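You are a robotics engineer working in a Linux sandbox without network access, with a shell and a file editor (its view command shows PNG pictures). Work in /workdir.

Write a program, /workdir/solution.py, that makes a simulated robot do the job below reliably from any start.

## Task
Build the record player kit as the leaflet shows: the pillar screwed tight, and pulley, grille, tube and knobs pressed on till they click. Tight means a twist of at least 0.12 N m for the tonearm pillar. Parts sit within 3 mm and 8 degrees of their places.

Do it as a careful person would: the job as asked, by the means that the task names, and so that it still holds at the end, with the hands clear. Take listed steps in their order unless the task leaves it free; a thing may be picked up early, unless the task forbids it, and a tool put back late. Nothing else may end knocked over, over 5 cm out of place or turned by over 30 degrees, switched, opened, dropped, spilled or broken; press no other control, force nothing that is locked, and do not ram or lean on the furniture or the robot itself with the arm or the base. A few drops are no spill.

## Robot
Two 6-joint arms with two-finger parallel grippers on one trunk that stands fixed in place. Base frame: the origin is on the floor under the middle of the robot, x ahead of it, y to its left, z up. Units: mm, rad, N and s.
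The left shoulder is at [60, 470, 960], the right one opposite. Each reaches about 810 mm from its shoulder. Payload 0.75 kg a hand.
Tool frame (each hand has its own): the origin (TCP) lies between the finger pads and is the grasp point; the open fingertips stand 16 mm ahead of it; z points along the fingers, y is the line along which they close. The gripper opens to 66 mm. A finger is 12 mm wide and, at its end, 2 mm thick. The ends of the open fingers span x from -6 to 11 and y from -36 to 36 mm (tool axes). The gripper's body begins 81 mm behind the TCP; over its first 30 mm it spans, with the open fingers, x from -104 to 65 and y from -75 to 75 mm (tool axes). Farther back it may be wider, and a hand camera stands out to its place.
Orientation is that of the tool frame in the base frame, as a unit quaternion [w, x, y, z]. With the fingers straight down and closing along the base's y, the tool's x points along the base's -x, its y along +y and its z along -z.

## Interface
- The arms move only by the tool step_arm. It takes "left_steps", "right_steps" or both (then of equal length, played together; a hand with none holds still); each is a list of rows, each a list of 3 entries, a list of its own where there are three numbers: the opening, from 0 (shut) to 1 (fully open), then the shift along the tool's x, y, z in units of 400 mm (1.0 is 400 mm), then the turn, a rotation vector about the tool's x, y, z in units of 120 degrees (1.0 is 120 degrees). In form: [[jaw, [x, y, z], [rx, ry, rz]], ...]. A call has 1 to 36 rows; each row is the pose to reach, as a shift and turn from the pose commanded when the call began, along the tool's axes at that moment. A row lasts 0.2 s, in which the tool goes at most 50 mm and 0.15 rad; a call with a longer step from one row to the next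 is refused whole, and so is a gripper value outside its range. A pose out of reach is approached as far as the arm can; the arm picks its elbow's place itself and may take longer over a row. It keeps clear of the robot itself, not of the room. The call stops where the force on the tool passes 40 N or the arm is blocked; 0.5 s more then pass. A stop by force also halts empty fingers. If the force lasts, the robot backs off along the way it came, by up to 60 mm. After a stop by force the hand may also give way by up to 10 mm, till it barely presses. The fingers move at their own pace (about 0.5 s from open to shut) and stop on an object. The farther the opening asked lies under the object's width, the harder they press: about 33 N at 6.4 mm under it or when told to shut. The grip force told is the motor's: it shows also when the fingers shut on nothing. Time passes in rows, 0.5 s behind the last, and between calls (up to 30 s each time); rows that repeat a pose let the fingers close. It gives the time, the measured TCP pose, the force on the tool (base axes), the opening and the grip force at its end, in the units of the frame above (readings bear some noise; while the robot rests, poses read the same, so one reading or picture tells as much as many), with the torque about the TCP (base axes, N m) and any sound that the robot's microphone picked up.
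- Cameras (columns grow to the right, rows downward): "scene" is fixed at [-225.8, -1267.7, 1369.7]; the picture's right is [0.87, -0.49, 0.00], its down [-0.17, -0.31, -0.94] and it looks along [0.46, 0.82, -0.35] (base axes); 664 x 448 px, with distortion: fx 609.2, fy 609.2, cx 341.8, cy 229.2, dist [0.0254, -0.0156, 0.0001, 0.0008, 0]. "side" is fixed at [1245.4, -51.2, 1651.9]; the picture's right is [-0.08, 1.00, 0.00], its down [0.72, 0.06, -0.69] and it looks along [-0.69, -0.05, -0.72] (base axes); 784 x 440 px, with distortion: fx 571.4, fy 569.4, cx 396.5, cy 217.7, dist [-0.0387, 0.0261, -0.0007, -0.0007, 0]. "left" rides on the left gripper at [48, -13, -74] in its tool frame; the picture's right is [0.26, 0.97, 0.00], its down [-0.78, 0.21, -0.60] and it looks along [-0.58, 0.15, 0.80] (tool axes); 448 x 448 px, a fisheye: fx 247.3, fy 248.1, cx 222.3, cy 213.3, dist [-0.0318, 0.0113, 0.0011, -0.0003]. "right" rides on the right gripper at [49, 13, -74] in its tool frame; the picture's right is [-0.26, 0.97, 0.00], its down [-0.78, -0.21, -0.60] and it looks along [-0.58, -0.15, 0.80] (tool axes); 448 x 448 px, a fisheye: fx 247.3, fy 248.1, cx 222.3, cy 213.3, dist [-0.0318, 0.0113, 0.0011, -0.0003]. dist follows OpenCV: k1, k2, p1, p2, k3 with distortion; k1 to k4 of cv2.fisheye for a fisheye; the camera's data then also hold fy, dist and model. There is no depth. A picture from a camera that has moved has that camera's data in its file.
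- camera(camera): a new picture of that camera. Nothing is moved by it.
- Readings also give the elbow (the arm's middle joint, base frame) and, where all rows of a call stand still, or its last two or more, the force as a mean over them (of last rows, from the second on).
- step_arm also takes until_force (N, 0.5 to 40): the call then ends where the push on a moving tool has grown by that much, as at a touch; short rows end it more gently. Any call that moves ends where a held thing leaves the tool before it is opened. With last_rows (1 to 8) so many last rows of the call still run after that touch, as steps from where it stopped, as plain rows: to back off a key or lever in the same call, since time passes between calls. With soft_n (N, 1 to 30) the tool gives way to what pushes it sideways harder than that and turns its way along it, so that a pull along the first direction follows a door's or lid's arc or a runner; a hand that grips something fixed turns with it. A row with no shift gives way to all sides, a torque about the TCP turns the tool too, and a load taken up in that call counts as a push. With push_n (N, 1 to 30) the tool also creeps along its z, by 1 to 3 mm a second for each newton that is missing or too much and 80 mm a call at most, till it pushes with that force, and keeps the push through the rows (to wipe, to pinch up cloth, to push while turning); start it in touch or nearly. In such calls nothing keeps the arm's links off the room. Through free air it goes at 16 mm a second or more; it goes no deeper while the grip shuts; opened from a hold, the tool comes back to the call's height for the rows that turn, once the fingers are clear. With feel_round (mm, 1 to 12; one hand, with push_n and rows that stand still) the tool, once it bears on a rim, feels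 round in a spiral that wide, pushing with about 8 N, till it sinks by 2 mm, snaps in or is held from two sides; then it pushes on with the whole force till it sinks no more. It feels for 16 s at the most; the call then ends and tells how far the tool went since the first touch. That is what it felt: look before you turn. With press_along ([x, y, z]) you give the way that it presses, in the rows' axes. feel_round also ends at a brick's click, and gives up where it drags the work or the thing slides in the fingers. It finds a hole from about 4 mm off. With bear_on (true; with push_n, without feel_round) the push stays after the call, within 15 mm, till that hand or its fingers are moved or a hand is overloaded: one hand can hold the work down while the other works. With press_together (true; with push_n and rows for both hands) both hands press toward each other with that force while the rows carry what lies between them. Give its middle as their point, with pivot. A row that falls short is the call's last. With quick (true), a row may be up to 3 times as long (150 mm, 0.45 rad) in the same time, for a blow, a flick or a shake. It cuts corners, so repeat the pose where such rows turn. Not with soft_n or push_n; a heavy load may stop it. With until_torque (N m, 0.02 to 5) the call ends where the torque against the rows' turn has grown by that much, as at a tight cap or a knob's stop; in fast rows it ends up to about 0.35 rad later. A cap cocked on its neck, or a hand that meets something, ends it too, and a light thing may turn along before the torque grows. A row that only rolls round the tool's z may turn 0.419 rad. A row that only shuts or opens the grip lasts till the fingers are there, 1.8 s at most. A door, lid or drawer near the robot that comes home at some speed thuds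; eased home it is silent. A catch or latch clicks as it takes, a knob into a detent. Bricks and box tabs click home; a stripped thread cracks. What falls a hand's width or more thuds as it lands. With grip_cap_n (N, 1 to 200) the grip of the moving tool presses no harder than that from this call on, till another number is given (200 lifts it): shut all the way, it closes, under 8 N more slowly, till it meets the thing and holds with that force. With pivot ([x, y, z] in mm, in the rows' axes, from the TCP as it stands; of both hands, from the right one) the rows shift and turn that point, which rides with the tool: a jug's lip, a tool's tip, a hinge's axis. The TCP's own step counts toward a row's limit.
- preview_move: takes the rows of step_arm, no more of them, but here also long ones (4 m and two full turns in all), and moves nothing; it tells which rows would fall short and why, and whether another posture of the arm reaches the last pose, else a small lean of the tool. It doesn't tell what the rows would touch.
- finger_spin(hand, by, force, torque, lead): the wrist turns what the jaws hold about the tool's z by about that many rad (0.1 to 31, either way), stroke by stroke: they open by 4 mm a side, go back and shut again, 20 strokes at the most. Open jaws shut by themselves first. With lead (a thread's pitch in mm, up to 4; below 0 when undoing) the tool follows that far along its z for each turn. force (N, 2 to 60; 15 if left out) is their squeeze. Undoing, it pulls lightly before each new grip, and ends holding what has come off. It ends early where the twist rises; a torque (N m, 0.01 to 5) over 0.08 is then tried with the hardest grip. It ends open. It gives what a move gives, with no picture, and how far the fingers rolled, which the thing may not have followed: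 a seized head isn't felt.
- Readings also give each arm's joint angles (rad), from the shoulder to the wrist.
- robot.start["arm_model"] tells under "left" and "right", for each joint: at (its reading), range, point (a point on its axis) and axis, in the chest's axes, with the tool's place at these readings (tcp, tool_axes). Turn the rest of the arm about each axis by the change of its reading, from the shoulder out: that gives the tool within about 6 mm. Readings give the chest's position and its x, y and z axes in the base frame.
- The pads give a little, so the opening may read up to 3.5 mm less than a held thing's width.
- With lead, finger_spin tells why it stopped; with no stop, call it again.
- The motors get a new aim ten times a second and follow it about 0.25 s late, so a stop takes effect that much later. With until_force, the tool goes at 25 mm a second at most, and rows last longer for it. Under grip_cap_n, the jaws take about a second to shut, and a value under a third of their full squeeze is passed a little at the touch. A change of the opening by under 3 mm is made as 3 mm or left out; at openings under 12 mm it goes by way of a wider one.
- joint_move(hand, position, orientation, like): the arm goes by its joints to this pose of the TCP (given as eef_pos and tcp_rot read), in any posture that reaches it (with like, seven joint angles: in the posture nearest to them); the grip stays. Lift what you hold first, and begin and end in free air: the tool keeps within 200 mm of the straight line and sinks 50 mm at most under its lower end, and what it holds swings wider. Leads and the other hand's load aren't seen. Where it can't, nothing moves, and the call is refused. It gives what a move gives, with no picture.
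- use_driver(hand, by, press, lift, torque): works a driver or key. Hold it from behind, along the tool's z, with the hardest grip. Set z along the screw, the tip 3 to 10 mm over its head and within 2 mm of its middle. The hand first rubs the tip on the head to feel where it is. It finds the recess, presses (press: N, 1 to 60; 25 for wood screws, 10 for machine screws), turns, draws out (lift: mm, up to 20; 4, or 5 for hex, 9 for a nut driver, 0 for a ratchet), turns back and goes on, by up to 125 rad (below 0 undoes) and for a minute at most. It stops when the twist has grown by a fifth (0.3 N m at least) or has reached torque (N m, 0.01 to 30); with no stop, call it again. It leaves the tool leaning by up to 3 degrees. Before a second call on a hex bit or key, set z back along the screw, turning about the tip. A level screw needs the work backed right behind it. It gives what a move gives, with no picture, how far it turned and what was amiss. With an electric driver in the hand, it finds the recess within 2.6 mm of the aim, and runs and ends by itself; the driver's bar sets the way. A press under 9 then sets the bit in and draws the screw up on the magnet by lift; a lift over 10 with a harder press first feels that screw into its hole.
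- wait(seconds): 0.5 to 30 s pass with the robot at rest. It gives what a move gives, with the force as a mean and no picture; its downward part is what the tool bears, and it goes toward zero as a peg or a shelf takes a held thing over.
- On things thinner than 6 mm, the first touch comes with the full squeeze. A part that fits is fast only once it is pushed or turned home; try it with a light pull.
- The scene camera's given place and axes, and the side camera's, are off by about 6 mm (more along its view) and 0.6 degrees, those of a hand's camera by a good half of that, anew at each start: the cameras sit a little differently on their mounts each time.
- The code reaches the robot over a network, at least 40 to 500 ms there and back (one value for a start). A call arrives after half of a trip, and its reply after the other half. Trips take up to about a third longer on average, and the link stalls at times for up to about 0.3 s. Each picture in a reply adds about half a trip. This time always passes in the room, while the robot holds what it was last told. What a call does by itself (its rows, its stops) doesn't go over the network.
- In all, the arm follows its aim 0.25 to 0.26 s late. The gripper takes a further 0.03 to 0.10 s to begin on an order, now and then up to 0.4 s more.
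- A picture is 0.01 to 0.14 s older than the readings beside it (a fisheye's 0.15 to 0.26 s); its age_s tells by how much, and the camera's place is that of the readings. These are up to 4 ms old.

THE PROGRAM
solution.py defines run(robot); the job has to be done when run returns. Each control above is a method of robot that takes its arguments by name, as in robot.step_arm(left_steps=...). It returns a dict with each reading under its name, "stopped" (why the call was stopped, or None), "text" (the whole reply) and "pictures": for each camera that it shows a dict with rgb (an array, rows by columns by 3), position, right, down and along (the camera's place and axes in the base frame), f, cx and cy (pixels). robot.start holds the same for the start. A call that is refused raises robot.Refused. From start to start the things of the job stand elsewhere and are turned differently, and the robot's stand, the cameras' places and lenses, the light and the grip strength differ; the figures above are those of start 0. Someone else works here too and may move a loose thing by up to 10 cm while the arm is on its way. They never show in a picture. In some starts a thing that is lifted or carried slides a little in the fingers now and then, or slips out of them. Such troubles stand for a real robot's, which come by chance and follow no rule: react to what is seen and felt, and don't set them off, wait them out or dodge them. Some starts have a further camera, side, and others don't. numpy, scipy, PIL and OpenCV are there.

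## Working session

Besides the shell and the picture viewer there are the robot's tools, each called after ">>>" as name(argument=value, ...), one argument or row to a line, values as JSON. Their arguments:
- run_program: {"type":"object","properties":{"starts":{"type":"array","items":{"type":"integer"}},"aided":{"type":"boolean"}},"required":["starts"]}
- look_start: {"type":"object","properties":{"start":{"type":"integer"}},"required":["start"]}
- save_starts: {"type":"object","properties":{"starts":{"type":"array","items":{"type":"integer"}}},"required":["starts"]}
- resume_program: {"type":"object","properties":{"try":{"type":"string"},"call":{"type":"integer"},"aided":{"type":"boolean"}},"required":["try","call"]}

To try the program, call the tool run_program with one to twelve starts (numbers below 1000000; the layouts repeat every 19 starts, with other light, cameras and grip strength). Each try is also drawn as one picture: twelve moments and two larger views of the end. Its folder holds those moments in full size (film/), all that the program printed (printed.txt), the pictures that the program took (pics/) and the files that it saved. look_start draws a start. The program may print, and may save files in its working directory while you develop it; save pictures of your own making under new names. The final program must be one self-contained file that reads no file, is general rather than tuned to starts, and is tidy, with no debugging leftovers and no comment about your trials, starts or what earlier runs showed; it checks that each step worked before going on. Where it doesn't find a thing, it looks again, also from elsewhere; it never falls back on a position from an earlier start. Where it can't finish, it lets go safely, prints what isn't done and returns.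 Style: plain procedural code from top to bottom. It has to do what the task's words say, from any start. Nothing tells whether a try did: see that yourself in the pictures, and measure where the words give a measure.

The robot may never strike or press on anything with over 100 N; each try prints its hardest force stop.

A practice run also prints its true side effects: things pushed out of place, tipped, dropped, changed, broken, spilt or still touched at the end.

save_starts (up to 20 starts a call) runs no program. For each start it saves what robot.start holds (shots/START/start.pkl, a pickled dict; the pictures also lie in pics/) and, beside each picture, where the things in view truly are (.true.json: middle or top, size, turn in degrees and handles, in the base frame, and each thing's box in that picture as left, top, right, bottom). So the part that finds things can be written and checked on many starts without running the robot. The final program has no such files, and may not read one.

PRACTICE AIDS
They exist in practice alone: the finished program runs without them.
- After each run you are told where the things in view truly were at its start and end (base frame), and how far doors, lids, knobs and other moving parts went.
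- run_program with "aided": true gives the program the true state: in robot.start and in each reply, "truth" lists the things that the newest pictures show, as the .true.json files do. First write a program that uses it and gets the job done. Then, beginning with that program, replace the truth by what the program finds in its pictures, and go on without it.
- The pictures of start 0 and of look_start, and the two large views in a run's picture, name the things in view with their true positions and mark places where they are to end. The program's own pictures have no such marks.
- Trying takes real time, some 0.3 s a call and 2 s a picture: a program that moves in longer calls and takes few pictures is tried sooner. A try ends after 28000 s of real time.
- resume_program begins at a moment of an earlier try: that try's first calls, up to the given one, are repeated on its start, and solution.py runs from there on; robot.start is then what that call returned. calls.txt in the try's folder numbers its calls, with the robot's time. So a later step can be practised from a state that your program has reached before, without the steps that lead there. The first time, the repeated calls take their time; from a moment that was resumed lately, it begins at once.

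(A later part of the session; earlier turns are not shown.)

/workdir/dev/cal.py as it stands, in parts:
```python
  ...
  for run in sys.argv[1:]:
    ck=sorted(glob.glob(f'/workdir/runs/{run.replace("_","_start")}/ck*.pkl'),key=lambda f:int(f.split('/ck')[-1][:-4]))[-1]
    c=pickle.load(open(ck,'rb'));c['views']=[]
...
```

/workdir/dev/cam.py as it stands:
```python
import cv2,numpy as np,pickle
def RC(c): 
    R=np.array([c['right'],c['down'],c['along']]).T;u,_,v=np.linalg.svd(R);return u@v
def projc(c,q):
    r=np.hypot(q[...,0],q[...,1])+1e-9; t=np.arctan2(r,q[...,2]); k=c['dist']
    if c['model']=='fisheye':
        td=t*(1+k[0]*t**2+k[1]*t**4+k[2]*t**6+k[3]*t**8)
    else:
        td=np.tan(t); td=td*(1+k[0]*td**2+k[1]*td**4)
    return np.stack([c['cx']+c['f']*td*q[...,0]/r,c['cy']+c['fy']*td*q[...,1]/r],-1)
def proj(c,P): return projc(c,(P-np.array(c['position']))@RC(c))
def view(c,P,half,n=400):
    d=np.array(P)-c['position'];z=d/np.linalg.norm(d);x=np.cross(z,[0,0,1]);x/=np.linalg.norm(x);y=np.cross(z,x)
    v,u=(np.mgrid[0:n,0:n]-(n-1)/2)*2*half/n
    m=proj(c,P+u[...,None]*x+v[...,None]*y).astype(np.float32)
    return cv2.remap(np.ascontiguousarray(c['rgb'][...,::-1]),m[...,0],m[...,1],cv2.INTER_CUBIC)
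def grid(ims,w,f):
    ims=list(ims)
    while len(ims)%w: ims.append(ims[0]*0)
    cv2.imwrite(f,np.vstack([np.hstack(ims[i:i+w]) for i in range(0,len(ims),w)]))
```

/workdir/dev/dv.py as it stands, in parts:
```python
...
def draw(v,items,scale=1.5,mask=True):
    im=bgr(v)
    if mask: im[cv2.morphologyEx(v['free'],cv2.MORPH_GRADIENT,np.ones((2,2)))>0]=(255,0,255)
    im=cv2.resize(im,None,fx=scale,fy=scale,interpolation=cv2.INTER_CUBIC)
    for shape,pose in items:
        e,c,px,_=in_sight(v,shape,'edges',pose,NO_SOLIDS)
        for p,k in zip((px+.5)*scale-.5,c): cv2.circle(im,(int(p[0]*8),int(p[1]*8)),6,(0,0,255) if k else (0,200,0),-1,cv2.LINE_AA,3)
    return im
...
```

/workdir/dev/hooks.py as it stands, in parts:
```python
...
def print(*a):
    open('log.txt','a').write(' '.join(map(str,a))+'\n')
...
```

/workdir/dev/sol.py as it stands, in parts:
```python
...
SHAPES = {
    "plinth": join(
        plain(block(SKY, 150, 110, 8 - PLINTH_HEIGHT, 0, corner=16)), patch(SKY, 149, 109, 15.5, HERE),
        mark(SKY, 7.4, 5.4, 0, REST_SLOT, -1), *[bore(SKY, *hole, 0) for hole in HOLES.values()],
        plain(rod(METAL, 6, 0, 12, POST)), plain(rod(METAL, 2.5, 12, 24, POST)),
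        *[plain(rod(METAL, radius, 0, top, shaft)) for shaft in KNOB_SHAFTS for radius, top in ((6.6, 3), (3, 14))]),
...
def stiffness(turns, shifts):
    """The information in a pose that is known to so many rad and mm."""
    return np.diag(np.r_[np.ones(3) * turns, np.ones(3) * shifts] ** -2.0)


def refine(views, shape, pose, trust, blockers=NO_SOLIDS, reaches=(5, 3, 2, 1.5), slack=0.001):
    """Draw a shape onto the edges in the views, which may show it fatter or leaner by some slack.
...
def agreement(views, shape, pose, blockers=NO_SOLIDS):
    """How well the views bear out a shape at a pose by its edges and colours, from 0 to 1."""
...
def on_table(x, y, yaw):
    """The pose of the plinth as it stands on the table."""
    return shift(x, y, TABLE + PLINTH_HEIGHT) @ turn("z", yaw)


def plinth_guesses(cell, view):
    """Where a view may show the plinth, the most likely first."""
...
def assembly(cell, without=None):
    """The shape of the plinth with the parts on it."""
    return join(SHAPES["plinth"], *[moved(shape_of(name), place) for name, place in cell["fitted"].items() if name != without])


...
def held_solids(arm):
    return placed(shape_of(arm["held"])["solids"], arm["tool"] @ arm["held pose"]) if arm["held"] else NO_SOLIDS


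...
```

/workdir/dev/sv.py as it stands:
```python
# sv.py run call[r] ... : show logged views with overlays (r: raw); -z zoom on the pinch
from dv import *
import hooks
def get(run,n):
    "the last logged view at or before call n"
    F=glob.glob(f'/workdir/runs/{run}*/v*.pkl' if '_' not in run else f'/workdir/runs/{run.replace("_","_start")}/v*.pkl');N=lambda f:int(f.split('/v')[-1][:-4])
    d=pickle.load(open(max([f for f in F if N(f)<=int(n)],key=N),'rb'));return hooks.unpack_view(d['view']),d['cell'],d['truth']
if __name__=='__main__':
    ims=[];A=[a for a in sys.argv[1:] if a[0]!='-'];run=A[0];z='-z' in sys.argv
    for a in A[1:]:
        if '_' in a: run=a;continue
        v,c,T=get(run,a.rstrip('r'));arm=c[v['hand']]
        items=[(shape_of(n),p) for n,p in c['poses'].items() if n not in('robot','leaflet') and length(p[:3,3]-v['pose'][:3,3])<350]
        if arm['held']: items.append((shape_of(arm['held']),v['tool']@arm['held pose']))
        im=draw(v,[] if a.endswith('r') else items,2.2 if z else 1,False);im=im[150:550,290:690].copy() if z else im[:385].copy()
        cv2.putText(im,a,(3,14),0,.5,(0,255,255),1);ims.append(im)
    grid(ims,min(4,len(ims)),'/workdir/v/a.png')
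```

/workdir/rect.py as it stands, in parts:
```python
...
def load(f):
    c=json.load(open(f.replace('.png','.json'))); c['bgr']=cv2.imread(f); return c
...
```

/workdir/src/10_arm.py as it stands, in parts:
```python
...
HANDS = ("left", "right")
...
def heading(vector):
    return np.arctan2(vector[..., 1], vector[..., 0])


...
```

View /workdir/v/a.png

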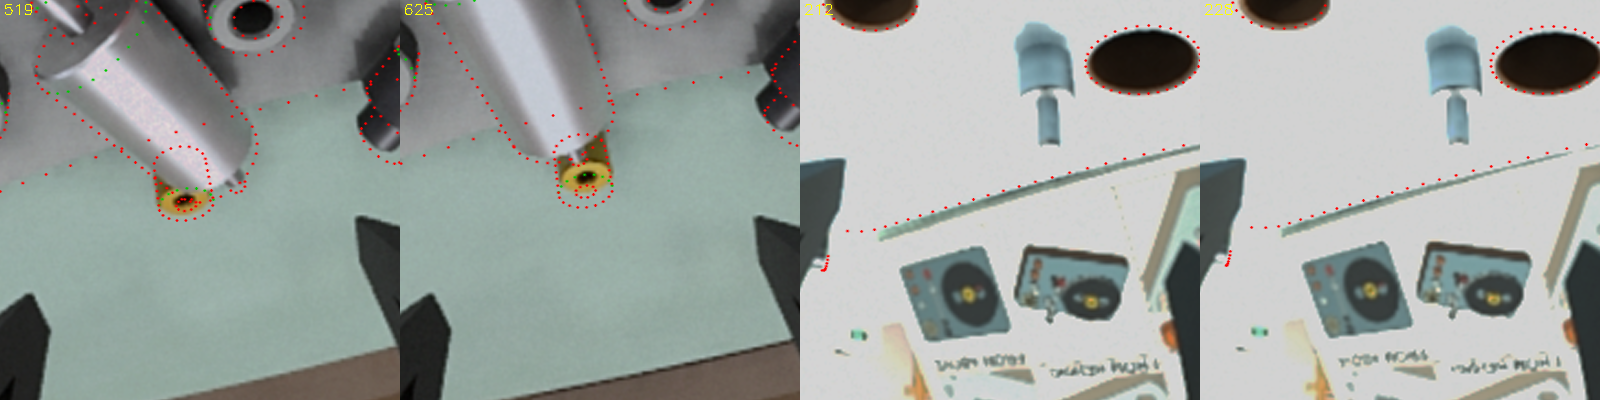

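```bash
cd /workdir/dev; export OMP_NUM_THREADS=1; cat > q.py <<'E'
import sys,json,numpy as np
np.set_printoptions(precision=3,suppress=True,linewidth=200)
for l in open(f'/workdir/runs/{sys.argv[1].replace("_","_start")}/raw.txt'):
    r=json.loads(l)
    if int(sys.argv[2])<=r[0]<=int(sys.argv[3]): print(r[0],r[1][0],'aim',np.array(r[3]),'q',np.array(r[4]),'F',r[6],'T',r[7])
E
python3 q.py 039_5705 518 528; python3 q.py 039_1918 210 219; grep -n "#52[0-9]" ../runs/039_start5705/log.txt | cut -c1-200
```

```text
519 r aim [ 0.422  1.065  0.793 -0.317  0.706  0.567] q [ 0.427  1.077  0.81  -0.316  0.709  0.574] F [-9.8, -4.9, 1.6] T [0.06, -0.08, 0.02]
520 r aim [ 0.42   1.085  0.767 -0.315  0.718  0.563] q [ 0.425  1.096  0.789 -0.312  0.715  0.567] F [-10.5, -4.5, 2.1] T [0.03, -0.07, -0.04]
521 r aim [ 0.418  1.106  0.739 -0.314  0.728  0.558] q [ 0.421  1.123  0.741 -0.31   0.74   0.558] F [-10.2, -4.4, 2.9] T [0.03, -0.02, -0.04]
522 r aim [ 0.416  1.129  0.709 -0.303  0.741  0.552] q [ 0.421  1.137  0.724 -0.303  0.737  0.551] F [-10.6, -4.2, 2.6] T [0.06, -0.04, -0.02]
523 r aim [ 0.415  1.152  0.677 -0.298  0.756  0.547] q [ 0.42   1.157  0.699 -0.297  0.751  0.548] F [-10.0, -3.1, 3.5] T [0.03, 0.02, 0.04]
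524 r aim [ 0.413  1.176  0.643 -0.295  0.768  0.541] q [ 0.418  1.178  0.674 -0.295  0.752  0.547] F [-9.6, -3.6, 3.0] T [0.06, 0.01, -0.01]
525 r aim [ 0.412  1.194  0.618 -0.293  0.777  0.537] q [ 0.416  1.183  0.642 -0.299  0.776  0.547] F [-18.5, -8.7, 5.4] T [0.05, -0.08, 0.01]
526 r aim [ 0.41   1.215  0.58  -0.279  0.799  0.53 ] q [ 0.412  1.182  0.617 -0.284  0.784  0.538] F [-25.0, -11.0, 7.4] T [0.05, -0.04, -0.03]
527 r aim [ 0.41   1.215  0.58  -0.279  0.799  0.53 ] q [ 0.41   1.182  0.591 -0.274  0.804  0.529] F [-29.2, -12.0, 8.7] T [0.02, -0.07, -0.02]
528 r aim [ 0.41   1.215  0.58  -0.279  0.799  0.53 ] q [ 0.411  1.184  0.587 -0.276  0.807  0.53 ] F [-21.9, -9.7, 8.6] T [0.04, 0.01, -0.02]
210 l aim [-0.803  1.07   0.697  0.218  0.616  0.097] q [-0.797  1.099  0.683  0.212  0.634  0.1  ] F [-3.8, 4.7, 1.6] T [0.01, 0.07, 0.04]
212 l aim [-0.808  1.008  0.884  0.273  0.485  0.024] q [-0.802  1.051  0.889  0.285  0.485  0.011] F [6.7, -5.4, -3.1] T [-0.11, 0.0, 0.04]
213 l aim [-0.807  1.031  0.851  0.257  0.497  0.031] q [-0.802  1.051  0.873  0.257  0.495  0.026] F [-4.0, 3.2, 0.6] T [0.03, -0.01, 0.03]
214 l aim [-0.806  1.055  0.817  0.248  0.517  0.037] q [-0.802  1.065  0.837  0.253  0.521  0.03 ] F [-6.5, 7.1, 2.0] T [-0.03, -0.09, -0.04]
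215 l aim [-0.805  1.079  0.782  0.235  0.539  0.042] q [-0.802  1.093  0.798  0.243  0.544  0.033] F [-4.2, 3.8, 2.0] T [0.01, 0.03, 0.04]
216 l aim [-0.804  1.105  0.744  0.228  0.562  0.048] q [-0.802  1.108  0.777  0.238  0.553  0.038] F [-6.9, 7.1, 2.0] T [-0.06, -0.07, -0.01]
217 l aim [-0.804  1.131  0.703  0.226  0.585  0.054] q [-0.802  1.132  0.737  0.225  0.575  0.047] F [-7.2, 6.6, 3.7] T [-0.07, -0.05, -0.02]
218 l aim [-0.803  1.159  0.66   0.226  0.61   0.06 ] q [-0.804  1.154  0.687  0.229  0.615  0.056] F [-13.8, 14.3, 8.6] T [-0.14, 0.2, -0.28]
219 l aim [-0.803  1.159  0.66   0.226  0.61   0.06 ] q [-0.828  1.157  0.682  0.219  0.606  0.062] F [-5.7, 2.7, 4.7] T [0.06, 0.08, 0.0]
```

```bash
cd /workdir/dev; export OMP_NUM_THREADS=1; cat > q2.py <<'E'
import sys,json,glob,pickle,numpy as np
np.set_printoptions(precision=3,suppress=True,linewidth=200)
for f in sorted(glob.glob('/workdir/runs/03[2-9]*/raw.txt')):
    R=[json.loads(l) for l in open(f)]
    for h in('left','right'):
        r=sorted([x for x in R if x[1]==h],key=lambda x:-x[3][1])[:3]
        if r and r[0][3][1]>1.17: print(f.split('/')[3],h[0],[(x[0],round(x[3][1],3),round(x[4][1],3),round(x[4][0],2),round(np.linalg.norm(x[6]))) for x in r],'max q1 %.3f'%max(x[4][1] for x in R if x[1]==h))
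s=pickle.load(open(glob.glob('/workdir/shots/*/start.pkl')[0],'rb'));print(s['arm_model']['left']['range'])
E
python3 q2.py
```

```text
032_start1908 r [(750, 1.173, 1.18, 0.6, 11), (751, 1.173, 1.181, 0.6, 4), (749, 1.165, 1.169, 0.6, 10)] max q1 1.181
036_start1908 r [(1372, 1.215, 1.224, 0.6, 3), (1373, 1.215, 1.226, 0.6, 11), (1374, 1.215, 1.226, 0.6, 11)] max q1 1.229
037_start1908 r [(1119, 1.215, 1.223, 0.59, 10), (1120, 1.215, 1.228, 0.59, 9), (1121, 1.215, 1.228, 0.59, 5)] max q1 1.228
039_start1918 l [(264, 1.215, 1.221, -0.69, 11), (265, 1.215, 1.229, -0.69, 7), (266, 1.215, 1.228, -0.68, 3)] max q1 1.231
039_start1918 r [(705, 1.215, 1.184, 0.68, 23), (799, 1.215, 1.153, 0.72, 8), (800, 1.215, 1.162, 0.72, 5)] max q1 1.186
039_start5701 l [(494, 1.216, 1.216, -1.26, 3), (264, 1.117, 1.122, -0.98, 11), (196, 1.076, 1.095, -0.76, 10)] max q1 1.216
039_start5703 r [(178, 1.215, 1.172, 0.59, 7), (179, 1.215, 1.172, 0.59, 7), (173, 1.175, 1.146, 0.59, 17)] max q1 1.188
039_start5705 r [(526, 1.215, 1.182, 0.41, 28), (527, 1.215, 1.182, 0.41, 33), (528, 1.215, 1.184, 0.41, 25)] max q1 1.187
039_start5706 l [(181, 1.204, 1.193, -0.67, 29), (182, 1.204, 1.199, -0.66, 11), (183, 1.204, 1.201, -0.66, 11)] max q1 1.208
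039_start5707 l [(598, 1.189, 1.211, -0.96, 5), (599, 1.189, 1.211, -0.96, 4), (597, 1.162, 1.113, -0.95, 9)] max q1 1.216
039_start5707 r [(993, 1.208, 1.215, 0.48, 10), (994, 1.208, 1.215, 0.48, 12), (992, 1.199, 1.213, 0.48, 13)] max q1 1.215
039_start5709 r [(689, 1.185, 1.209, 0.27, 11), (690, 1.185, 1.21, 0.27, 9), (688, 1.177, 1.196, 0.27, 10)] max q1 1.210
[[-3.05433, 3.05433], [-1.81514, 1.22173], [0.0, 0.0], [0.03491, 3.10669], [-3.05433, 3.05433], [-1.8326, 2.19911], [-3.05433, 3.05433]]
```

```bash
cd /workdir/dev; export OMP_NUM_THREADS=1; cat > q3.py <<'E'
from cal import *
for run in sys.argv[1:]:
    ck=sorted(glob.glob(f'/workdir/runs/{run.replace("_","_start")}/ck*.pkl'),key=lambda f:int(f.split('/ck')[-1][:-4]))[-1]
    c=pickle.load(open(ck,'rb'))
    for h in HANDS: print(run,h[0],(c[h]['errors'][:8]*1e3).round(),c[h]['errors'][8:11].round(1))
E
python3 q3.py $(ls ../runs | grep -E "^039" | sed 's/start//'); python3 q.py 039_1918 700 708;python3 q.py 039_5703 171 180
```

```text
039_1918 l [ 11.  -6.  -1. -67.  -6. -31.  -2.   1.] [-0.1  2.1 -2.8]
039_1918 r [-14.   2.   6.  19.  31. -43.   1.  -6.] [ 0.1 -2.1 -1.4]
039_5700 l [-10.  -0.   2.  35. -10. -21.   3.  -2.] [-0.  -1.1 -0.9]
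039_5700 r [ 10.   3.  -8. -26.  -0.  15.  -1.   0.] [ 0.   1.1 -2. ]
039_5701 l [ 30.  -7.  -7. -71.   5.  13.  -3.   9.] [ 1.   1.8 -1.4]
039_5701 r [ 10.  -5.  -5.  -9. -40.   3.  -3.   8.] [-1.  -1.8 -1. ]
039_5702 l [-13.  -7.  -5.  48.  36.  49.   3.  10.] [ 0.1 -3.1 -1.2]
039_5702 r [ 18.   7.   3. -57.  11.  37.  -4.  -9.] [-0.1  3.1 -0.3]
039_5703 l [-11.  -9.  -3.  15. -20.   1.   0.  11.] [ 0.  -1.6 -1.4]
039_5703 r [ 12.   8.  -8. -56.  19.  -0.  -3.  -5.] [-0.   1.6 -1.8]
039_5704 l [ 30.  -3.   1. -60.  20. -79.  -2.   3.] [ 1.   1.1 -0.5]
039_5704 r [ 12.  -1.  -2.  -8. -40.   7.   0.   1.] [-1.  -1.1 -1.3]
039_5705 l [ -8.  -1.   0. -23. -20.  -7.   2.  -1.] [-0.8  1.3 -0.6]
039_5705 r [-25.  -2.   2.  28.  62.  11.   2.   2.] [ 0.8 -1.3 -1.2]
039_5706 l [-30. -18.   5.  20. -97.  40.   6.   9.] [-1.7 -0.  -4. ]
039_5706 r [-39.  -3.   7.  48.  31.  77.   3.  -0.] [ 1.7  0.  -0.6]
039_5707 l [ -2.   7.  -0.  -1.  -1. -36.   0.  -6.] [ 0.4 -2.2 -0.3]
039_5707 r [ 20.  -1.   8. -75.  -2. -16.  -6.  -4.] [-0.4  2.2 -0.6]
039_5709 l [ -6.   9.  -5.   9. -10.  28.   0.  -8.] [-0.1 -0.7 -1.7]
039_5709 r [  1.   7.   3. -14.  -1. -48.  -0.  -8.] [ 0.1  0.7 -1. ]
039_5713 l [  9.   3.  -2. -13.   7. -23.  -2.  -1.] [ 0.3  1.2 -0.6]
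039_5713 r [  3.   1.   6.  10. -31. -31.  -1.  -3.] [-0.3 -1.2  0.4]
039_5716 l [  9.  -2.   2. -37. -30. -29.  -1.   2.] [-0.   1.1  0.5]
039_5716 r [-10.   3.  -2.  19.  -4. -45.   2.  -2.] [ 0.  -1.1 -1.5]
700 r aim [ 0.802  1.193  0.529  0.027  1.272 -0.042] q [ 0.708  1.147  0.488 -0.004  1.279 -0.042] F [10.4, -4.8, 31.3] T [-0.43, 0.08, -0.12]
701 r aim [ 0.84   1.201  0.526  0.018  1.315 -0.04 ] q [ 0.73   1.142  0.497 -0.029  1.293 -0.039] F [7.0, -12.9, 25.1] T [-0.21, -0.27, 0.06]
702 r aim [ 0.756  1.144  0.535 -0.036  1.329 -0.037] q [ 0.756  1.144  0.535 -0.036  1.329 -0.037] F [-7.2, -5.1, -0.1] T [-0.08, 0.0, -0.02]
703 r aim [ 0.749  1.2    0.579 -0.036  1.394 -0.037] q [ 0.754  1.161  0.503 -0.031  1.39  -0.037] F [-1.7, -1.8, 21.5] T [0.17, 0.17, -0.04]
704 r aim [ 0.66   1.214  0.542 -0.048  1.43  -0.038] q [ 0.733  1.171  0.482 -0.02   1.433 -0.036] F [-11.2, 1.6, 22.3] T [0.12, 0.35, -0.13]
705 r aim [ 0.608  1.215  0.514 -0.044  1.429 -0.038] q [ 0.683  1.184  0.457 -0.013  1.45  -0.037] F [-10.4, 3.9, 19.9] T [-0.04, 0.24, -0.08]
706 r aim [ 0.683  1.156  0.444 -0.013  1.449 -0.037] q [ 0.679  1.161  0.473 -0.011  1.431 -0.039] F [9.5, 7.8, -1.6] T [-0.07, -0.03, -0.01]
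707 r aim [ 0.683  1.156  0.444 -0.013  1.449 -0.037] q [ 0.679  1.151  0.49  -0.011  1.415 -0.038] F [11.2, 8.7, -1.5] T [-0.05, 0.04, 0.08]
708 r aim [ 0.679  1.104  0.363 -0.013  1.563 -0.034] q [ 0.679  1.111  0.386 -0.012  1.545 -0.038] F [5.1, 2.8, -1.1] T [-0.02, -0.05, 0.0]
171 r aim [ 0.594  1.174  0.422 -0.144  1.654 -2.416] q [ 0.589  1.187  0.434 -0.144  1.651 -2.406] F [2.5, 1.7, 0.2] T [-0.08, -0.02, -0.04]
173 r aim [ 0.578  1.175  0.506 -0.143  1.588 -2.391] q [ 0.588  1.146  0.534 -0.141  1.58  -2.395] F [2.2, 2.9, 16.3] T [0.04, 0.18, 0.13]
174 r aim [ 0.577  1.173  0.527 -0.144  1.571 -2.389] q [ 0.588  1.146  0.534 -0.141  1.58  -2.394] F [-0.1, 2.3, 19.1] T [0.14, 0.25, 0.14]
175 r aim [ 0.575  1.17   0.548 -0.145  1.555 -2.387] q [ 0.589  1.138  0.55  -0.142  1.568 -2.394] F [-2.4, 2.4, 21.5] T [0.14, 0.29, 0.14]
176 r aim [ 0.575  1.17   0.548 -0.145  1.555 -2.387] q [ 0.598  1.15   0.538 -0.14   1.555 -2.392] F [-5.3, 0.7, 16.8] T [-0.04, -0.06, 0.05]
177 r aim [ 0.575  1.17   0.548 -0.145  1.555 -2.387] q [ 0.594  1.142  0.551 -0.146  1.557 -2.389] F [0.4, 4.9, 19.2] T [-0.06, 0.19, 0.05]
178 r aim [ 0.598  1.215  0.184 -0.154  1.805 -2.433] q [ 0.593  1.172  0.359 -0.15   1.716 -2.418] F [6.3, 3.0, -1.9] T [0.01, -0.06, -0.02]
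179 r aim [ 0.598  1.215  0.184 -0.154  1.805 -2.433] q [ 0.593  1.172  0.359 -0.15   1.716 -2.418] F [5.4, 4.1, -2.0] T [0.03, -0.11, -0.06]
```

```bash
cd /workdir/dev; export OMP_NUM_THREADS=1; cat ../src/45_finding.py; cat > t12.py <<'E'
from dv import *
from sv import get
ims=[]
for a in sys.argv[1:]:
    run,n=a.split(':');v,c,T=get(run,n);t=[x for k,x in T.items() if 'plinth' in k][0];print(a,t['centre'],t['yaw'],c['poses']['plinth'][:2,3])
    shape,blockers=assembly(c),np.concatenate([held_solids(c[v['hand']]),SHAPES['robot']['solids']])
    for g in list(plinth_guesses(c,v))+[on_table(*t['centre'][:2],np.radians(t['yaw']))]:
        p,I=refine([v],shape,g,stiffness([0.004,0.004,0.05],[10,10,2]),blockers,(14,8,5,3,2,1.5))
        print('  ',p[:3,3],np.degrees(heading(p[:3,0])).round(1),'score %.2f'%agreement([v],shape,p,blockers),np.sqrt(np.diag(np.linalg.inv(I+stiffness([0.004,0.004,0.05],[10,10,2]))))[2:5]*[57,1,1])
    ims.append(draw(v,[(shape,p)],1,False))
grid(ims,len(ims),'/workdir/v/a.png')
E
rm ../v/a.png; python3 t12.py 039_5706:251 039_5705:389 039_5705:531
```

```text
# ---------------------------------------------------------------- finding things

SURE = 0.45                               # a score at which a search needs to go no further
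CLEAR = 0.3                               # a score below which a find needs a closer look
LIKELY = 0.14                             # a score below which a part counts as not seen
EXPECTED = 0.09                           # the same for a part at the place where it should be
FAINT = 0.04                              # a score below which a find isn't worth a closer look
PERCH = {"platter": 14, "tonearm": 8}     # how high these parts lie on their holders
TWO_ENDED = ("hub", "pillar")             # parts whose two ends differ only in the lengths of their pins
EVEN_ENDED = ("pulley", "idler", "adapter", "counterweight")    # parts whose two ends look the same


def shape_of(name):
    return SHAPES[name.rstrip(" 12")]


def obstacles(cell, without=()):
    """The solids of all things whose poses are known."""
    return np.concatenate([NO_SOLIDS] + [placed(shape_of(name)["solids"], pose)
                                         for name, pose in cell["poses"].items() if name not in without])


def near(solids, place, distance):
    return solids[gaps(solids, place[None])[:, 0] < distance]


def middle(name, pose):
    hull = shape_of(name)["hull"]
    return transform(pose, (hull.min(0) + hull.max(0)) / 2)


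def radius_of(name):
    return length(shape_of(name)["hull"] - middle(name, HERE)).max()


def set_down(name, poses, place, floor):
    """These poses of a part, shifted so that it lies on a floor at a place."""
    lowest = transform(poses, shape_of(name)["hull"])[..., 2].min(-1)
    return make_pose(None, np.c_[(place - middle(name, poses))[:, :2], floor - lowest]) @ poses


def flipped(name, pose):
    """The pose of a part that is turned end for end about the middle of its body."""
    body = shape_of(name)["solids"]["frame"][0]
    return pose @ body @ FLIP @ inverse(body)


def floor_at(cell, places):
    """The height of the table, tray, plinth or platter under a place or an array of them."""
    floors = np.full(np.shape(places)[:-1], TABLE)
    for name in {*TRAYS, "plinth", "platter"} & cell["poses"].keys():
        body = placed(SHAPES[name]["solids"][:1], cell["poses"][name])
        height = body["frame"][0, 2, 3]
        over = gaps(body, np.reshape(places, (-1, 3)) * [1, 1, 0] + height * UP).reshape(floors.shape) < 0
        floors = np.maximum(floors, over * (height + body["half"][0, 2]))
    return floors


def over_table(cell, places, margin):
    """Which places lie within the table's ends."""
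    return np.abs(places[..., 1] - np.mean([cell["poses"][tray][1, 3] for tray in TRAYS])) < 600 - margin


def best_views(views, place, radius, count, blockers=NO_SOLIDS):
    """The views that show a place best, from different sides."""
    sights = np.array([view["pose"][:3, 3] for view in views]) - place
    worth = np.array([sample(view["free"], project(view, np.vstack([ring_round(place, radius), place]))).mean() ** 3 for view in views])
    worth *= np.minimum(unit(sights)[:, 2], 0.8) ** 2 / length(sights) / (1 + hidden(blockers, place + sights, place + 0 * sights))
    chosen = []
    while len(chosen) < count and worth.max() > 0.0004:
        chosen.append(worth.argmax())
        worth *= np.minimum(length(unit(sights) - unit(sights[chosen[-1]])) / 0.5, 1)
    return [views[index] for index in chosen]


def resting_poses(name, place, floor, tilts):
    """The ways in which a part may lie at a place with these tilts."""
    step = min(0.3, 7 / radius_of(name))
    poses = []
    for tilt in tilts:
        yaws = spaced(0, 2 * np.pi, step / max(np.sin(tilt), 0.01) if KIT[name]["round"] else step)
        poses += [turn("z", yaws) @ turn("y", tilt) @ turn("z", spin) for spin in KIT[name]["spins"][:None if tilt else 1]]
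    return set_down(name, np.concatenate(poses), place, floor)


def gliding(name, pose, tilt, height):
    """The information in a pose that is free to glide and swivel, and known so well in tilt and height."""
    lever = np.eye(6)
    lever[3:, :3] = np.cross(middle(name, HERE), np.eye(3))
    lever = np.kron(np.eye(2), pose[:3, :3]) @ lever
    return lever.T @ stiffness([tilt, tilt, 0.3], [8, 8, height]) @ lever


def likely_places(cell, name, views):
    """Where the views show the part's main finish and some edges, off the things that are known, and how strongly."""
    body = shape_of(name)["solids"][0]
    finish = body["finish"]
    known = [transform(pose, shape_of(other)["hull"][::2]) for other, pose in cell["poses"].items()
             if other != name and other in (*KIT, "leaflet")]
    field = FIELD + np.maximum(floor_at(cell, FIELD) - TABLE - TRAY_HEIGHT, 0)[..., None] * UP
    alike, busy, total = np.zeros((3,) + field.shape[:2], np.float32)
    for view in views:
        unknown = view["free"].copy()
        for hull in known:
            if transform(inverse(view["pose"]), hull)[:, 2].min() > 0:
                cv2.fillConvexPoly(unknown, cv2.convexHull(project(view, hull).astype(np.int32)), 0)
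        pixels, sight = project(view, field), view["pose"][:3, 3] - field
        weight = sample(cv2.erode(unknown, np.ones((5, 5))), pixels) * (150 * sight[..., 2] / dot(sight, sight)) ** 3
        contrast = cv2.morphologyEx(view["rgb"], cv2.MORPH_GRADIENT, np.ones((5, 5)))
        alike += weight * likeness(sample(view["rgb"], pixels), finish, 1 if finish in (METAL, CREAM) else 0)
        busy += weight * np.clip(sample(contrast, pixels).max(-1) / 0.15 - 0.4, 0, 1)
        total += weight
    heat = np.prod([cv2.GaussianBlur(layer / (total + 0.05), (0, 0), max(1.8, body["half"].max() / 10)) for layer in (alike, busy)], 0)
    beside_furniture = gaps(obstacles(cell, KIT), FIELD.reshape(-1, 3)).min(0).reshape(heat.shape) < 7
    heat *= over_table(cell, FIELD, 15) / (1 + beside_furniture)
    others = obstacles(cell, (name, *TRAYS, "plinth"))
    while heat.max() > 0.02:
        place = field.reshape(-1, 3)[heat.argmax()]
        taken = len(near(others, place, 2)) > 0
        if not taken:
            yield place, heat.max()
        heat[length(field - place) < (10 if taken else max(26, body["half"].max()))] = 0


def judge(cell, name, views, pose):
    """How well the views bear out a part at a pose. It must not float, run into other things, or borrow their outlines."""
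    shape, centre = shape_of(name), middle(name, pose)
    others, body = near(obstacles(cell, (name,)), centre, 150), shape["solids"][:1]
    core = transform(pose, 0.75 * shape["hull"][gaps(body, shape["hull"])[0] < 0.1] + 0.25 * body["frame"][0, :3, 3])
    room = np.minimum(gaps(others, core).min(0, initial=9), core[:, 2] + 2 - TABLE)
    lookalikes = others[(others["finish"] == PAPER) | (others["finish"] == GREY) & (others["half"][:, 0] < 50) & (pose[2, 2] < 0.97)]
    borrowed = np.mean([hidden(lookalikes, core + 50 * unit(core - view["pose"][:3, 3]), core) for view in views])
    floating = transform(pose, shape["hull"])[:, 2].min() - floor_at(cell, centre) - PERCH.get(name, 0)
    natural = abs(floating) < 2 and np.abs(np.arccos(np.clip(pose[2, 2], -1, 1)) - KIT[name]["tilts"]).min() < 0.06
    return (agreement(views, shape, pose, others) * np.clip(1 - 4 * np.mean(room < -1) - 0.8 * borrowed, 0, 1)
            * np.interp(floating + PERCH.get(name, 0) / 2, [-12, -7, 14, 28], [0, 1, 1, 0]) * (1 if natural else 0.85))


def still_there(cell, name, views):
    """Whether the views show a loose part about where it was."""
    pose, shape = cell["poses"][name], shape_of(name)
    others = near(obstacles(cell, (name,)), middle(name, pose), 150)
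    return agreement(views, shape, refine(views, shape, pose, stiffness(0.02, 1.5), others)[0], others) > EXPECTED


def best_of(cell, name, views, poses):
    return max(((judge(cell, name, views, pose), pose) for pose in poses), key=lambda found: found[0])


def right_way_round(name, views, pose, blockers):
    """The pose of a part or, if the tips of its pins speak for that, its reverse."""
    if name not in TWO_ENDED:
        return pose
    edges = SHAPES[name]["edges"]
    heights = edges["point"][:, 2]
    tips = dict(SHAPES[name], edges=edges[(heights < heights.min() + 3) | (heights > heights.max() - 3.5)])
    return max(pose, flipped(name, pose), key=lambda way: agreement(views, tips, way, blockers) * (1 + 0.12 * way[2, 2]))


def find_at(cell, name, views, place):
    """The best pose of a part near a place, with its score. It may rest on the floor or lean on something."""
    shape, radius, kit = shape_of(name), radius_of(name), KIT[name]
    others, floor = near(obstacles(cell, (name,)), place, radius + 80), floor_at(cell, place)
    views = best_views(views, place, radius, 4, others)
    if not views:
        return 0.0, None
    span, grain = (20, 2) if radius < 30 else (30, 2) if radius < 50 else (110, 3)
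    guesses = search(views[:3], shape, resting_poses(name, place, floor + PERCH.get(name, 0), kit["tilts"]), span, grain, 3)
    poses = [refine(views, shape, guess, gliding(name, guess, 0.005, 0.1), others, (6, 4, 2, 1.5))[0] for guess in guesses]
    score, pose = best_of(cell, name, views, poses)
    guesses = [pose]
    if score < SURE:
        leaning = np.radians([22, 50, 76, 104, 130][:3 if name in EVEN_ENDED else 5] if kit["round"] else [-18, 18])
        place, span = (place, span) if span < 50 else (middle(name, pose), 40)
        guesses += [search(views[:3], shape, resting_poses(name, place, floor + rise, tilts), span, grain, 1)[0]
                    for rise, tilts in ((1, leaning), (1 if name in PERCH else 11, kit["tilts"]))]
    poses = [pose] + [refine(views, shape, guess, stiffness(0.3, 8), others, (6, 4, 3, 2, 1.5))[0] for guess in guesses]
    return best_of(cell, name, views, poses + [flipped(name, pose) for pose in poses if kit["round"] and name not in EVEN_ENDED])


def polish(cell, name, views, pose):
    """Jog a fit that may have caught on a shadow or a highlight. Gives the best score and pose."""
    shape, centre = shape_of(name), shift(*middle(name, HERE))
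    others = near(obstacles(cell, (name,)), middle(name, pose), 150)
    sizes = np.abs(shape["hull"] - centre[:3, 3]).max(0)
    spread = np.r_[np.minimum(7 / np.maximum(np.roll(sizes, 1), np.roll(sizes, 2)), 0.3), 2.5, 2.5, 2.5]
    score = judge(cell, name, views, pose)
    for _ in range(16):
        guess = pose @ centre @ from_twist(cell["dice"].normal(0, spread)) @ inverse(centre)
        score, pose = best_of(cell, name, views, [pose, refine(views, shape, guess, stiffness(0.3, 8), others, (6, 4, 3, 2, 1.5))[0]])
    return score, right_way_round(name, views, pose, others)


def candidates(cell, name, views):
    """Poses that a part may have anywhere in the views, with their scores, the best first."""
    found, enough = [], 0.0
    for place, heat in itertools.islice(likely_places(cell, name, views), 10):
        if heat < enough:
            break
        score, pose = find_at(cell, name, views, place)
        enough = max(enough, 1.8 * score * heat) if score < SURE else np.inf
        if score > FAINT:
            found.append((score, pose))
    return sorted(found, key=lambda one: -one[0])


def find_furniture(cell, name, views, place):
    """The pose of a tray or of the leaflet, which stands level somewhere round a place."""
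    shape = SHAPES[name]
    poses = shift(*place) @ turn("z", np.arange(-0.4, 0.41, 0.04))
    guess = search(best_views(views, np.array(place), 120, 6), shape, poses, 180, 6, 1)[0]
    return refine(views, shape, guess, stiffness([1e-4, 1e-4, 0.1], [10, 10, 0.01]), obstacles(cell, (name,)), (8, 5, 3, 2))[0]
039_5706:251 [385.0, -28.0, 772.0] 151.0 [389.1 -43.8]
   [389.1 -33.5 779.9] 149.3 score 0.79 [0.  0.1 0.1]
   [389.1 -33.5 779.9] 149.3 score 0.79 [0.  0.1 0.1]
   [389.1 -33.5 779.9] 149.3 score 0.79 [0.  0.1 0.1]
039_5705:389 [297.0, 41.0, 772.0] -91.0 [293.5  37.8]
   [292.8  38.5 780.2] -91.8 score 0.00 [2.  3.2 5.2]
   [280.4  80.1 780. ] -118.3 score 0.00 [2.3 3.2 5. ]
   [293.8  37.5 780.3] -91.4 score 0.00 [2.2 3.5 5.4]
039_5705:531 [297.0, 41.0, 772.0] -91.0 [293.7  37.9]
   [293.7  37.9 780. ] -91.7 score 0.00 [ 2.9 10.  10. ]
   [167.7 -88.1 780. ] -117.5 score 0.00 [ 2.9 10.  10. ]
   [297.  41. 780.] -91.0 score 0.00 [ 2.9 10.  10. ]
```

View /workdir/v/a.png

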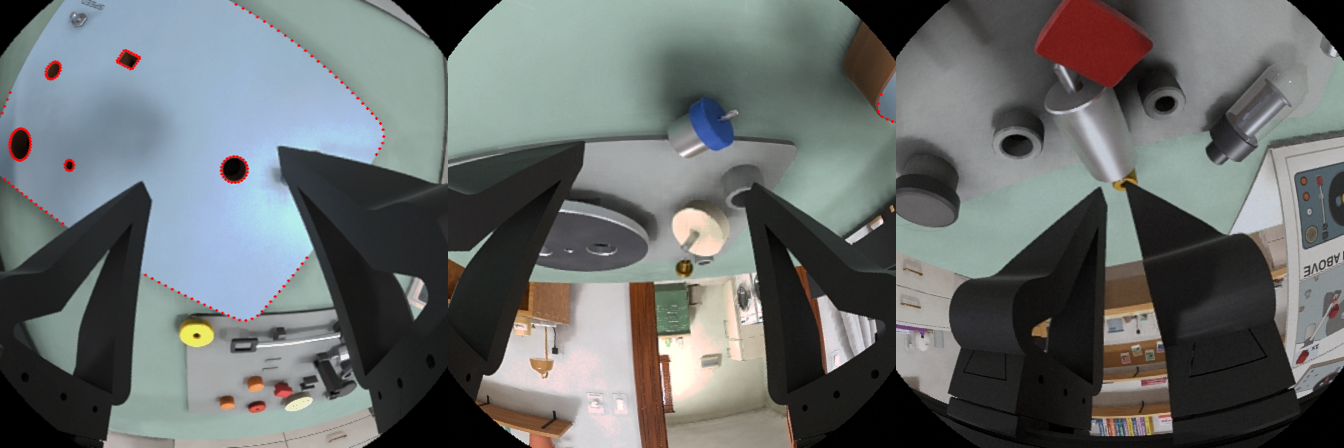

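```bash
cd /workdir; for s in 5700 5701 5703 5707 5709 5713 5716; do echo "== $s"; grep -n "^\[\|inspect pillar" runs/039_start$s/log.txt | cut -d: -f2- | cut -c1-150 | head -9; done
```

```text
== 5700
  #755 inspect pillar 0.12 at [55.  61.8 26. ] err [0.2 2.7 0.5] TRUE [55. 62. 27.] tilt 0
[0.06, 0.11, 0.11, 0.09, 0.05, 0.12] [-0.2  0.3  3.3]
[0.09, 0.06, 0.04, 0.05, 0.07, 0.08] [ 0.1 -0.4  1. ]
[0.03, 0.06, 0.08, 0.08, 0.06, 0.07] [ 0.1 -0.9  1.4]
[0.35, 0.35, 0.27, 0.23, 0.17, 0.09] [-0.4  0.6  2.7]
[0.08, 0.19, 0.25, 0.29, 0.28, 0.21] [ 0.6 -8.9  1.2]
[0.15, 0.16, 0.12, 0.1, 0.13, 0.18] [-0.7 14.2 -0.3]
[0.06, 0.09, 0.09, 0.06, 0.09, 0.11] [ -1.5 -14.5  -1.1]
  #936 inspect pillar 0.09 at [55.7 62.3 22.4] err [ 0.8 -0.9  0.4] TRUE [54.3 62.2 24. ] tilt 0
== 5701
  #685 inspect pillar 0.13 at [54.7 62.1 26.2] err [0.3 2.9 0.2] TRUE [55. 62. 27.] tilt 0
[0.11, 0.1, 0.13, 0.12, 0.14, 0.1] [ 0.2 -0.3  1.1]
[0.15, 0.08, 0.11, 0.09, 0.1, 0.12] [ 0.  -0.2  1.5]
[0.11, 0.14, 0.1, 0.14, 0.13, 0.13] [-0.   0.8  2.4]
[0.22, 0.25, 0.36, 0.2, 0.34, 0.28] [ 3.9 -7.   3.1]
[0.39, 0.31, 0.22, 0.17, 0.16, 0.23] [0.5 2.5 2.6]
  #811 inspect pillar 0.14 at [54.9 62.1 22.9] err [ 0.1 -0.3  0.6] TRUE [54.9 62.  24. ] tilt 0
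[0.12, 0.12, 0.09, 0.12, 0.11, 0.1] [  0.7 -19.8  -2.4]
  #861 inspect pillar 0.14 at [55.  62.1 23.1] err [ 0.1 -0.1  0.1] TRUE [55.2 61.9 24. ] tilt 0
== 5703
  #777 inspect pillar 0.16 at [54.9 61.9 26.1] err [0.1 2.8 0.4] TRUE [54.9 62.  27. ] tilt 0
[0.07, 0.07, 0.1, 0.1, 0.08, 0.11] [-0.3  1.5  3. ]
[0.1, 0.1, 0.09, 0.02, 0.12, 0.07] [-0.1  0.4  3.1]
[0.11, 0.07, 0.05, 0.04, 0.13, 0.1] [-0.1  0.6  3.5]
[0.4, 0.4, 0.21, 0.24, 0.3, 0.33] [ 1. -5.  2.]
[0.39, 0.36, 0.29, 0.27, 0.2, 0.13] [-0.9  0.3  2.3]
[0.07, 0.09, 0.11, 0.13, 0.09, 0.1] [ -6.8 -22.9   0.5]
  #932 inspect pillar 0.13 at [55.2 62.1 23.7] err [0.3 0.4 0.3] TRUE [55.2 61.9 24. ] tilt 0
[0.23, 0.3, 0.23, 0.37, 0.31, 0.18] [ 0.2 -7.2  2.7]
== 5707
  #783 inspect pillar 0.12 at [55.1 62.4 26. ] err [0.4 2.7 0.5] TRUE [54.4 62.3 27. ] tilt 0
[0.11, 0.12, 0.1, 0.11, 0.12, 0.1] [-0.8  1.1  3. ]
[0.13, 0.1, 0.07, 0.08, 0.08, 0.09] [-0.8  1.2  2.2]
[0.11, 0.11, 0.08, 0.09, 0.12, 0.08] [-1.1  1.3  2.6]
[0.25, 0.24, 0.32, 0.31, 0.3, 0.36] [ 1.4 -7.   2.6]
[0.19, 0.43, 0.53] [-1.  -9.5  3. ]
  #894 inspect pillar 0.14 at [55.2 62.  23.9] err [0.2 0.6 0.6] TRUE [55.5 61.3 24. ] tilt 0
== 5709
  #721 inspect pillar 0.14 at [55.  62.3 26. ] err [0.3 2.7 0.8] TRUE [55.5 62.2 27. ] tilt 0
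[0.09, 0.12, 0.11, 0.07, 0.08, 0.09] [-0.2  0.4  1.4]
[0.14, 0.09, 0.1, 0.1, 0.08, 0.1] [-0.1 -0.2  1.4]
[0.03, 0.1, 0.11, 0.03, 0.1, 0.06] [-0.2  0.1  1. ]
[0.39, 0.36, 0.38, 0.29, 0.19, 0.23] [ 1.6 -7.4  0.8]
[0.1, 0.11, 0.14, 0.13, 0.13, 0.13] [-14.9   4.9   3.8]
  #848 inspect pillar 0.12 at [54.9 62.2 23.3] err [0.2 0.1 0.4] TRUE [54.1 62.1 24. ] tilt 0
[0.22, 0.31, 0.22, 0.28, 0.18, 0.22] [ 1.9 -8.1  1.4]
[0.14, 0.11, 0.1, 0.02, 0.09, 0.05] [-19.  -13.9   5. ]
== 5713
  #779 inspect pillar 0.18 at [55.1 62.2 25.9] err [0.2 2.7 0.3] TRUE [55. 62. 27.] tilt 0
[0.11, 0.14, 0.11, 0.11, 0.09, 0.12] [-0.6  1.5  2.3]
[0.12, 0.07, 0.09, 0.08, 0.1, 0.12] [-0.1  0.4  3.1]
[0.11, 0.11, 0.1, 0.11, 0.06, 0.11] [ 0.4 -1.3  1. ]
[0.17, 0.28, 0.45] [-0.   0.3  2.6]
[0.2, 0.33, 0.24, 0.22, 0.19, 0.35] [ -0.  -10.2   1.7]
  #889 inspect pillar 0.13 at [55.1 62.1 22.9] err [ 0.2 -0.4  0.5] TRUE [54.9 62.  24. ] tilt 0
== 5716
  #835 inspect pillar 0.12 at [55.3 62.2 25.7] err [0.4 2.5 0.9] TRUE [55. 62. 27.] tilt 0
[0.09, 0.1, 0.11, 0.11, 0.08, 0.1] [ 0.2 -0.7  1.1]
[0.1, 0.11, 0.09, 0.1, 0.08, 0.1] [0.2 1.2 2.5]
[0.08, 0.07, 0.09, 0.11, 0.09, 0.08] [-0.8  2.3  5.2]
[0.31, 0.28, 0.22, 0.15, 0.13, 0.23] [0.  0.1 1. ]
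[0.1, 0.18, 0.19, 0.24, 0.32, 0.27] [ 0.9 -5.6  1.9]
[0.07, 0.07, 0.05, 0.03, 0.02, 0.09] [-13.4 -18.3   2.4]
  #992 inspect pillar 0.12 at [55.1 62.1 23.4] err [0.2 0.2 0.2] TRUE [54.7 61.6 24. ] tilt 0
[0.22, 0.02, 0.28, 0.33, 0.31, 0.13] [ 1.8 -7.2  1.2]
```

```bash
cd /workdir; python3 - <<'E'
import json,numpy as np
np.set_printoptions(precision=2,suppress=True,linewidth=200)
R=[json.loads(l) for l in open('runs/039_start5709/raw.txt')]
on=False
for r in R:
    if 760<r[0]<830 and (abs(r[7][2])>0.1 or r[4][5]>1.5): print(r[0],'aim5 %.2f q5 %.2f'%(r[3][5],r[4][5]),r[6],r[7])
E
```

```text
761 aim5 2.41 q5 2.40 [0.2, -1.7, 0.2] [-0.07, 0.02, 0.08]
762 aim5 2.47 q5 2.45 [-1.4, -1.9, -0.3] [-0.15, 0.03, 0.1]
763 aim5 2.47 q5 2.45 [-0.8, -0.1, 1.8] [-0.07, -0.01, 0.11]
775 aim5 2.11 q5 2.09 [0.3, -1.1, 2.7] [0.1, -0.05, 0.04]
776 aim5 2.11 q5 2.10 [0.3, -1.6, 2.0] [0.0, 0.06, 0.03]
777 aim5 2.17 q5 2.17 [0.4, -1.8, 5.2] [0.24, -0.06, 0.03]
778 aim5 2.23 q5 2.21 [-1.2, -1.7, 3.8] [-0.02, 0.02, 0.1]
779 aim5 2.29 q5 2.28 [-0.9, -1.8, 3.5] [0.04, 0.03, 0.11]
780 aim5 2.35 q5 2.35 [0.7, -1.7, 5.4] [0.25, -0.06, 0.03]
781 aim5 2.41 q5 2.40 [-1.0, -1.0, 2.9] [-0.02, -0.02, 0.1]
782 aim5 2.47 q5 2.47 [1.2, -0.8, 6.6] [0.24, -0.08, 0.06]
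783 aim5 2.47 q5 2.47 [0.5, 0.3, -0.5] [0.0, 0.04, 0.06]
795 aim5 2.11 q5 2.10 [3.5, -2.6, 0.0] [0.08, -0.08, 0.14]
796 aim5 2.11 q5 2.10 [4.1, -5.0, 0.1] [0.12, -0.09, 0.16]
797 aim5 2.17 q5 2.15 [3.3, -2.4, -0.2] [-0.05, -0.11, 0.39]
798 aim5 2.23 q5 2.21 [4.4, -3.5, 0.2] [0.02, -0.06, 0.36]
799 aim5 2.29 q5 2.27 [4.4, -2.6, 0.0] [-0.01, -0.17, 0.38]
800 aim5 2.35 q5 2.33 [4.8, -4.6, 0.5] [-0.24, -0.13, 0.29]
801 aim5 2.41 q5 2.39 [5.6, -6.8, 0.0] [0.07, 0.04, 0.19]
802 aim5 2.47 q5 2.46 [6.1, -7.9, -0.5] [0.03, 0.02, 0.23]
803 aim5 2.47 q5 2.46 [0.0, -0.1, 0.3] [-0.05, 0.0, 0.05]
805 aim5 -2.59 q5 -2.60 [-1.2, 0.1, -2.2] [-0.07, 0.0, 0.11]
818 aim5 -0.06 q5 -0.07 [-1.9, 4.8, 3.5] [-0.2, -0.05, 0.11]
819 aim5 0.00 q5 -0.01 [-2.9, 3.8, 4.2] [-0.19, -0.09, 0.14]
820 aim5 0.06 q5 0.05 [-0.8, 4.6, 3.6] [-0.22, -0.02, 0.13]
821 aim5 0.12 q5 0.10 [-0.5, 5.0, 2.9] [-0.24, -0.03, 0.13]
822 aim5 0.18 q5 0.17 [-1.6, 5.4, 7.1] [-0.2, -0.15, 0.13]
824 aim5 -2.79 q5 -2.77 [-1.5, -11.7, 0.7] [0.35, -0.12, -0.39]
```

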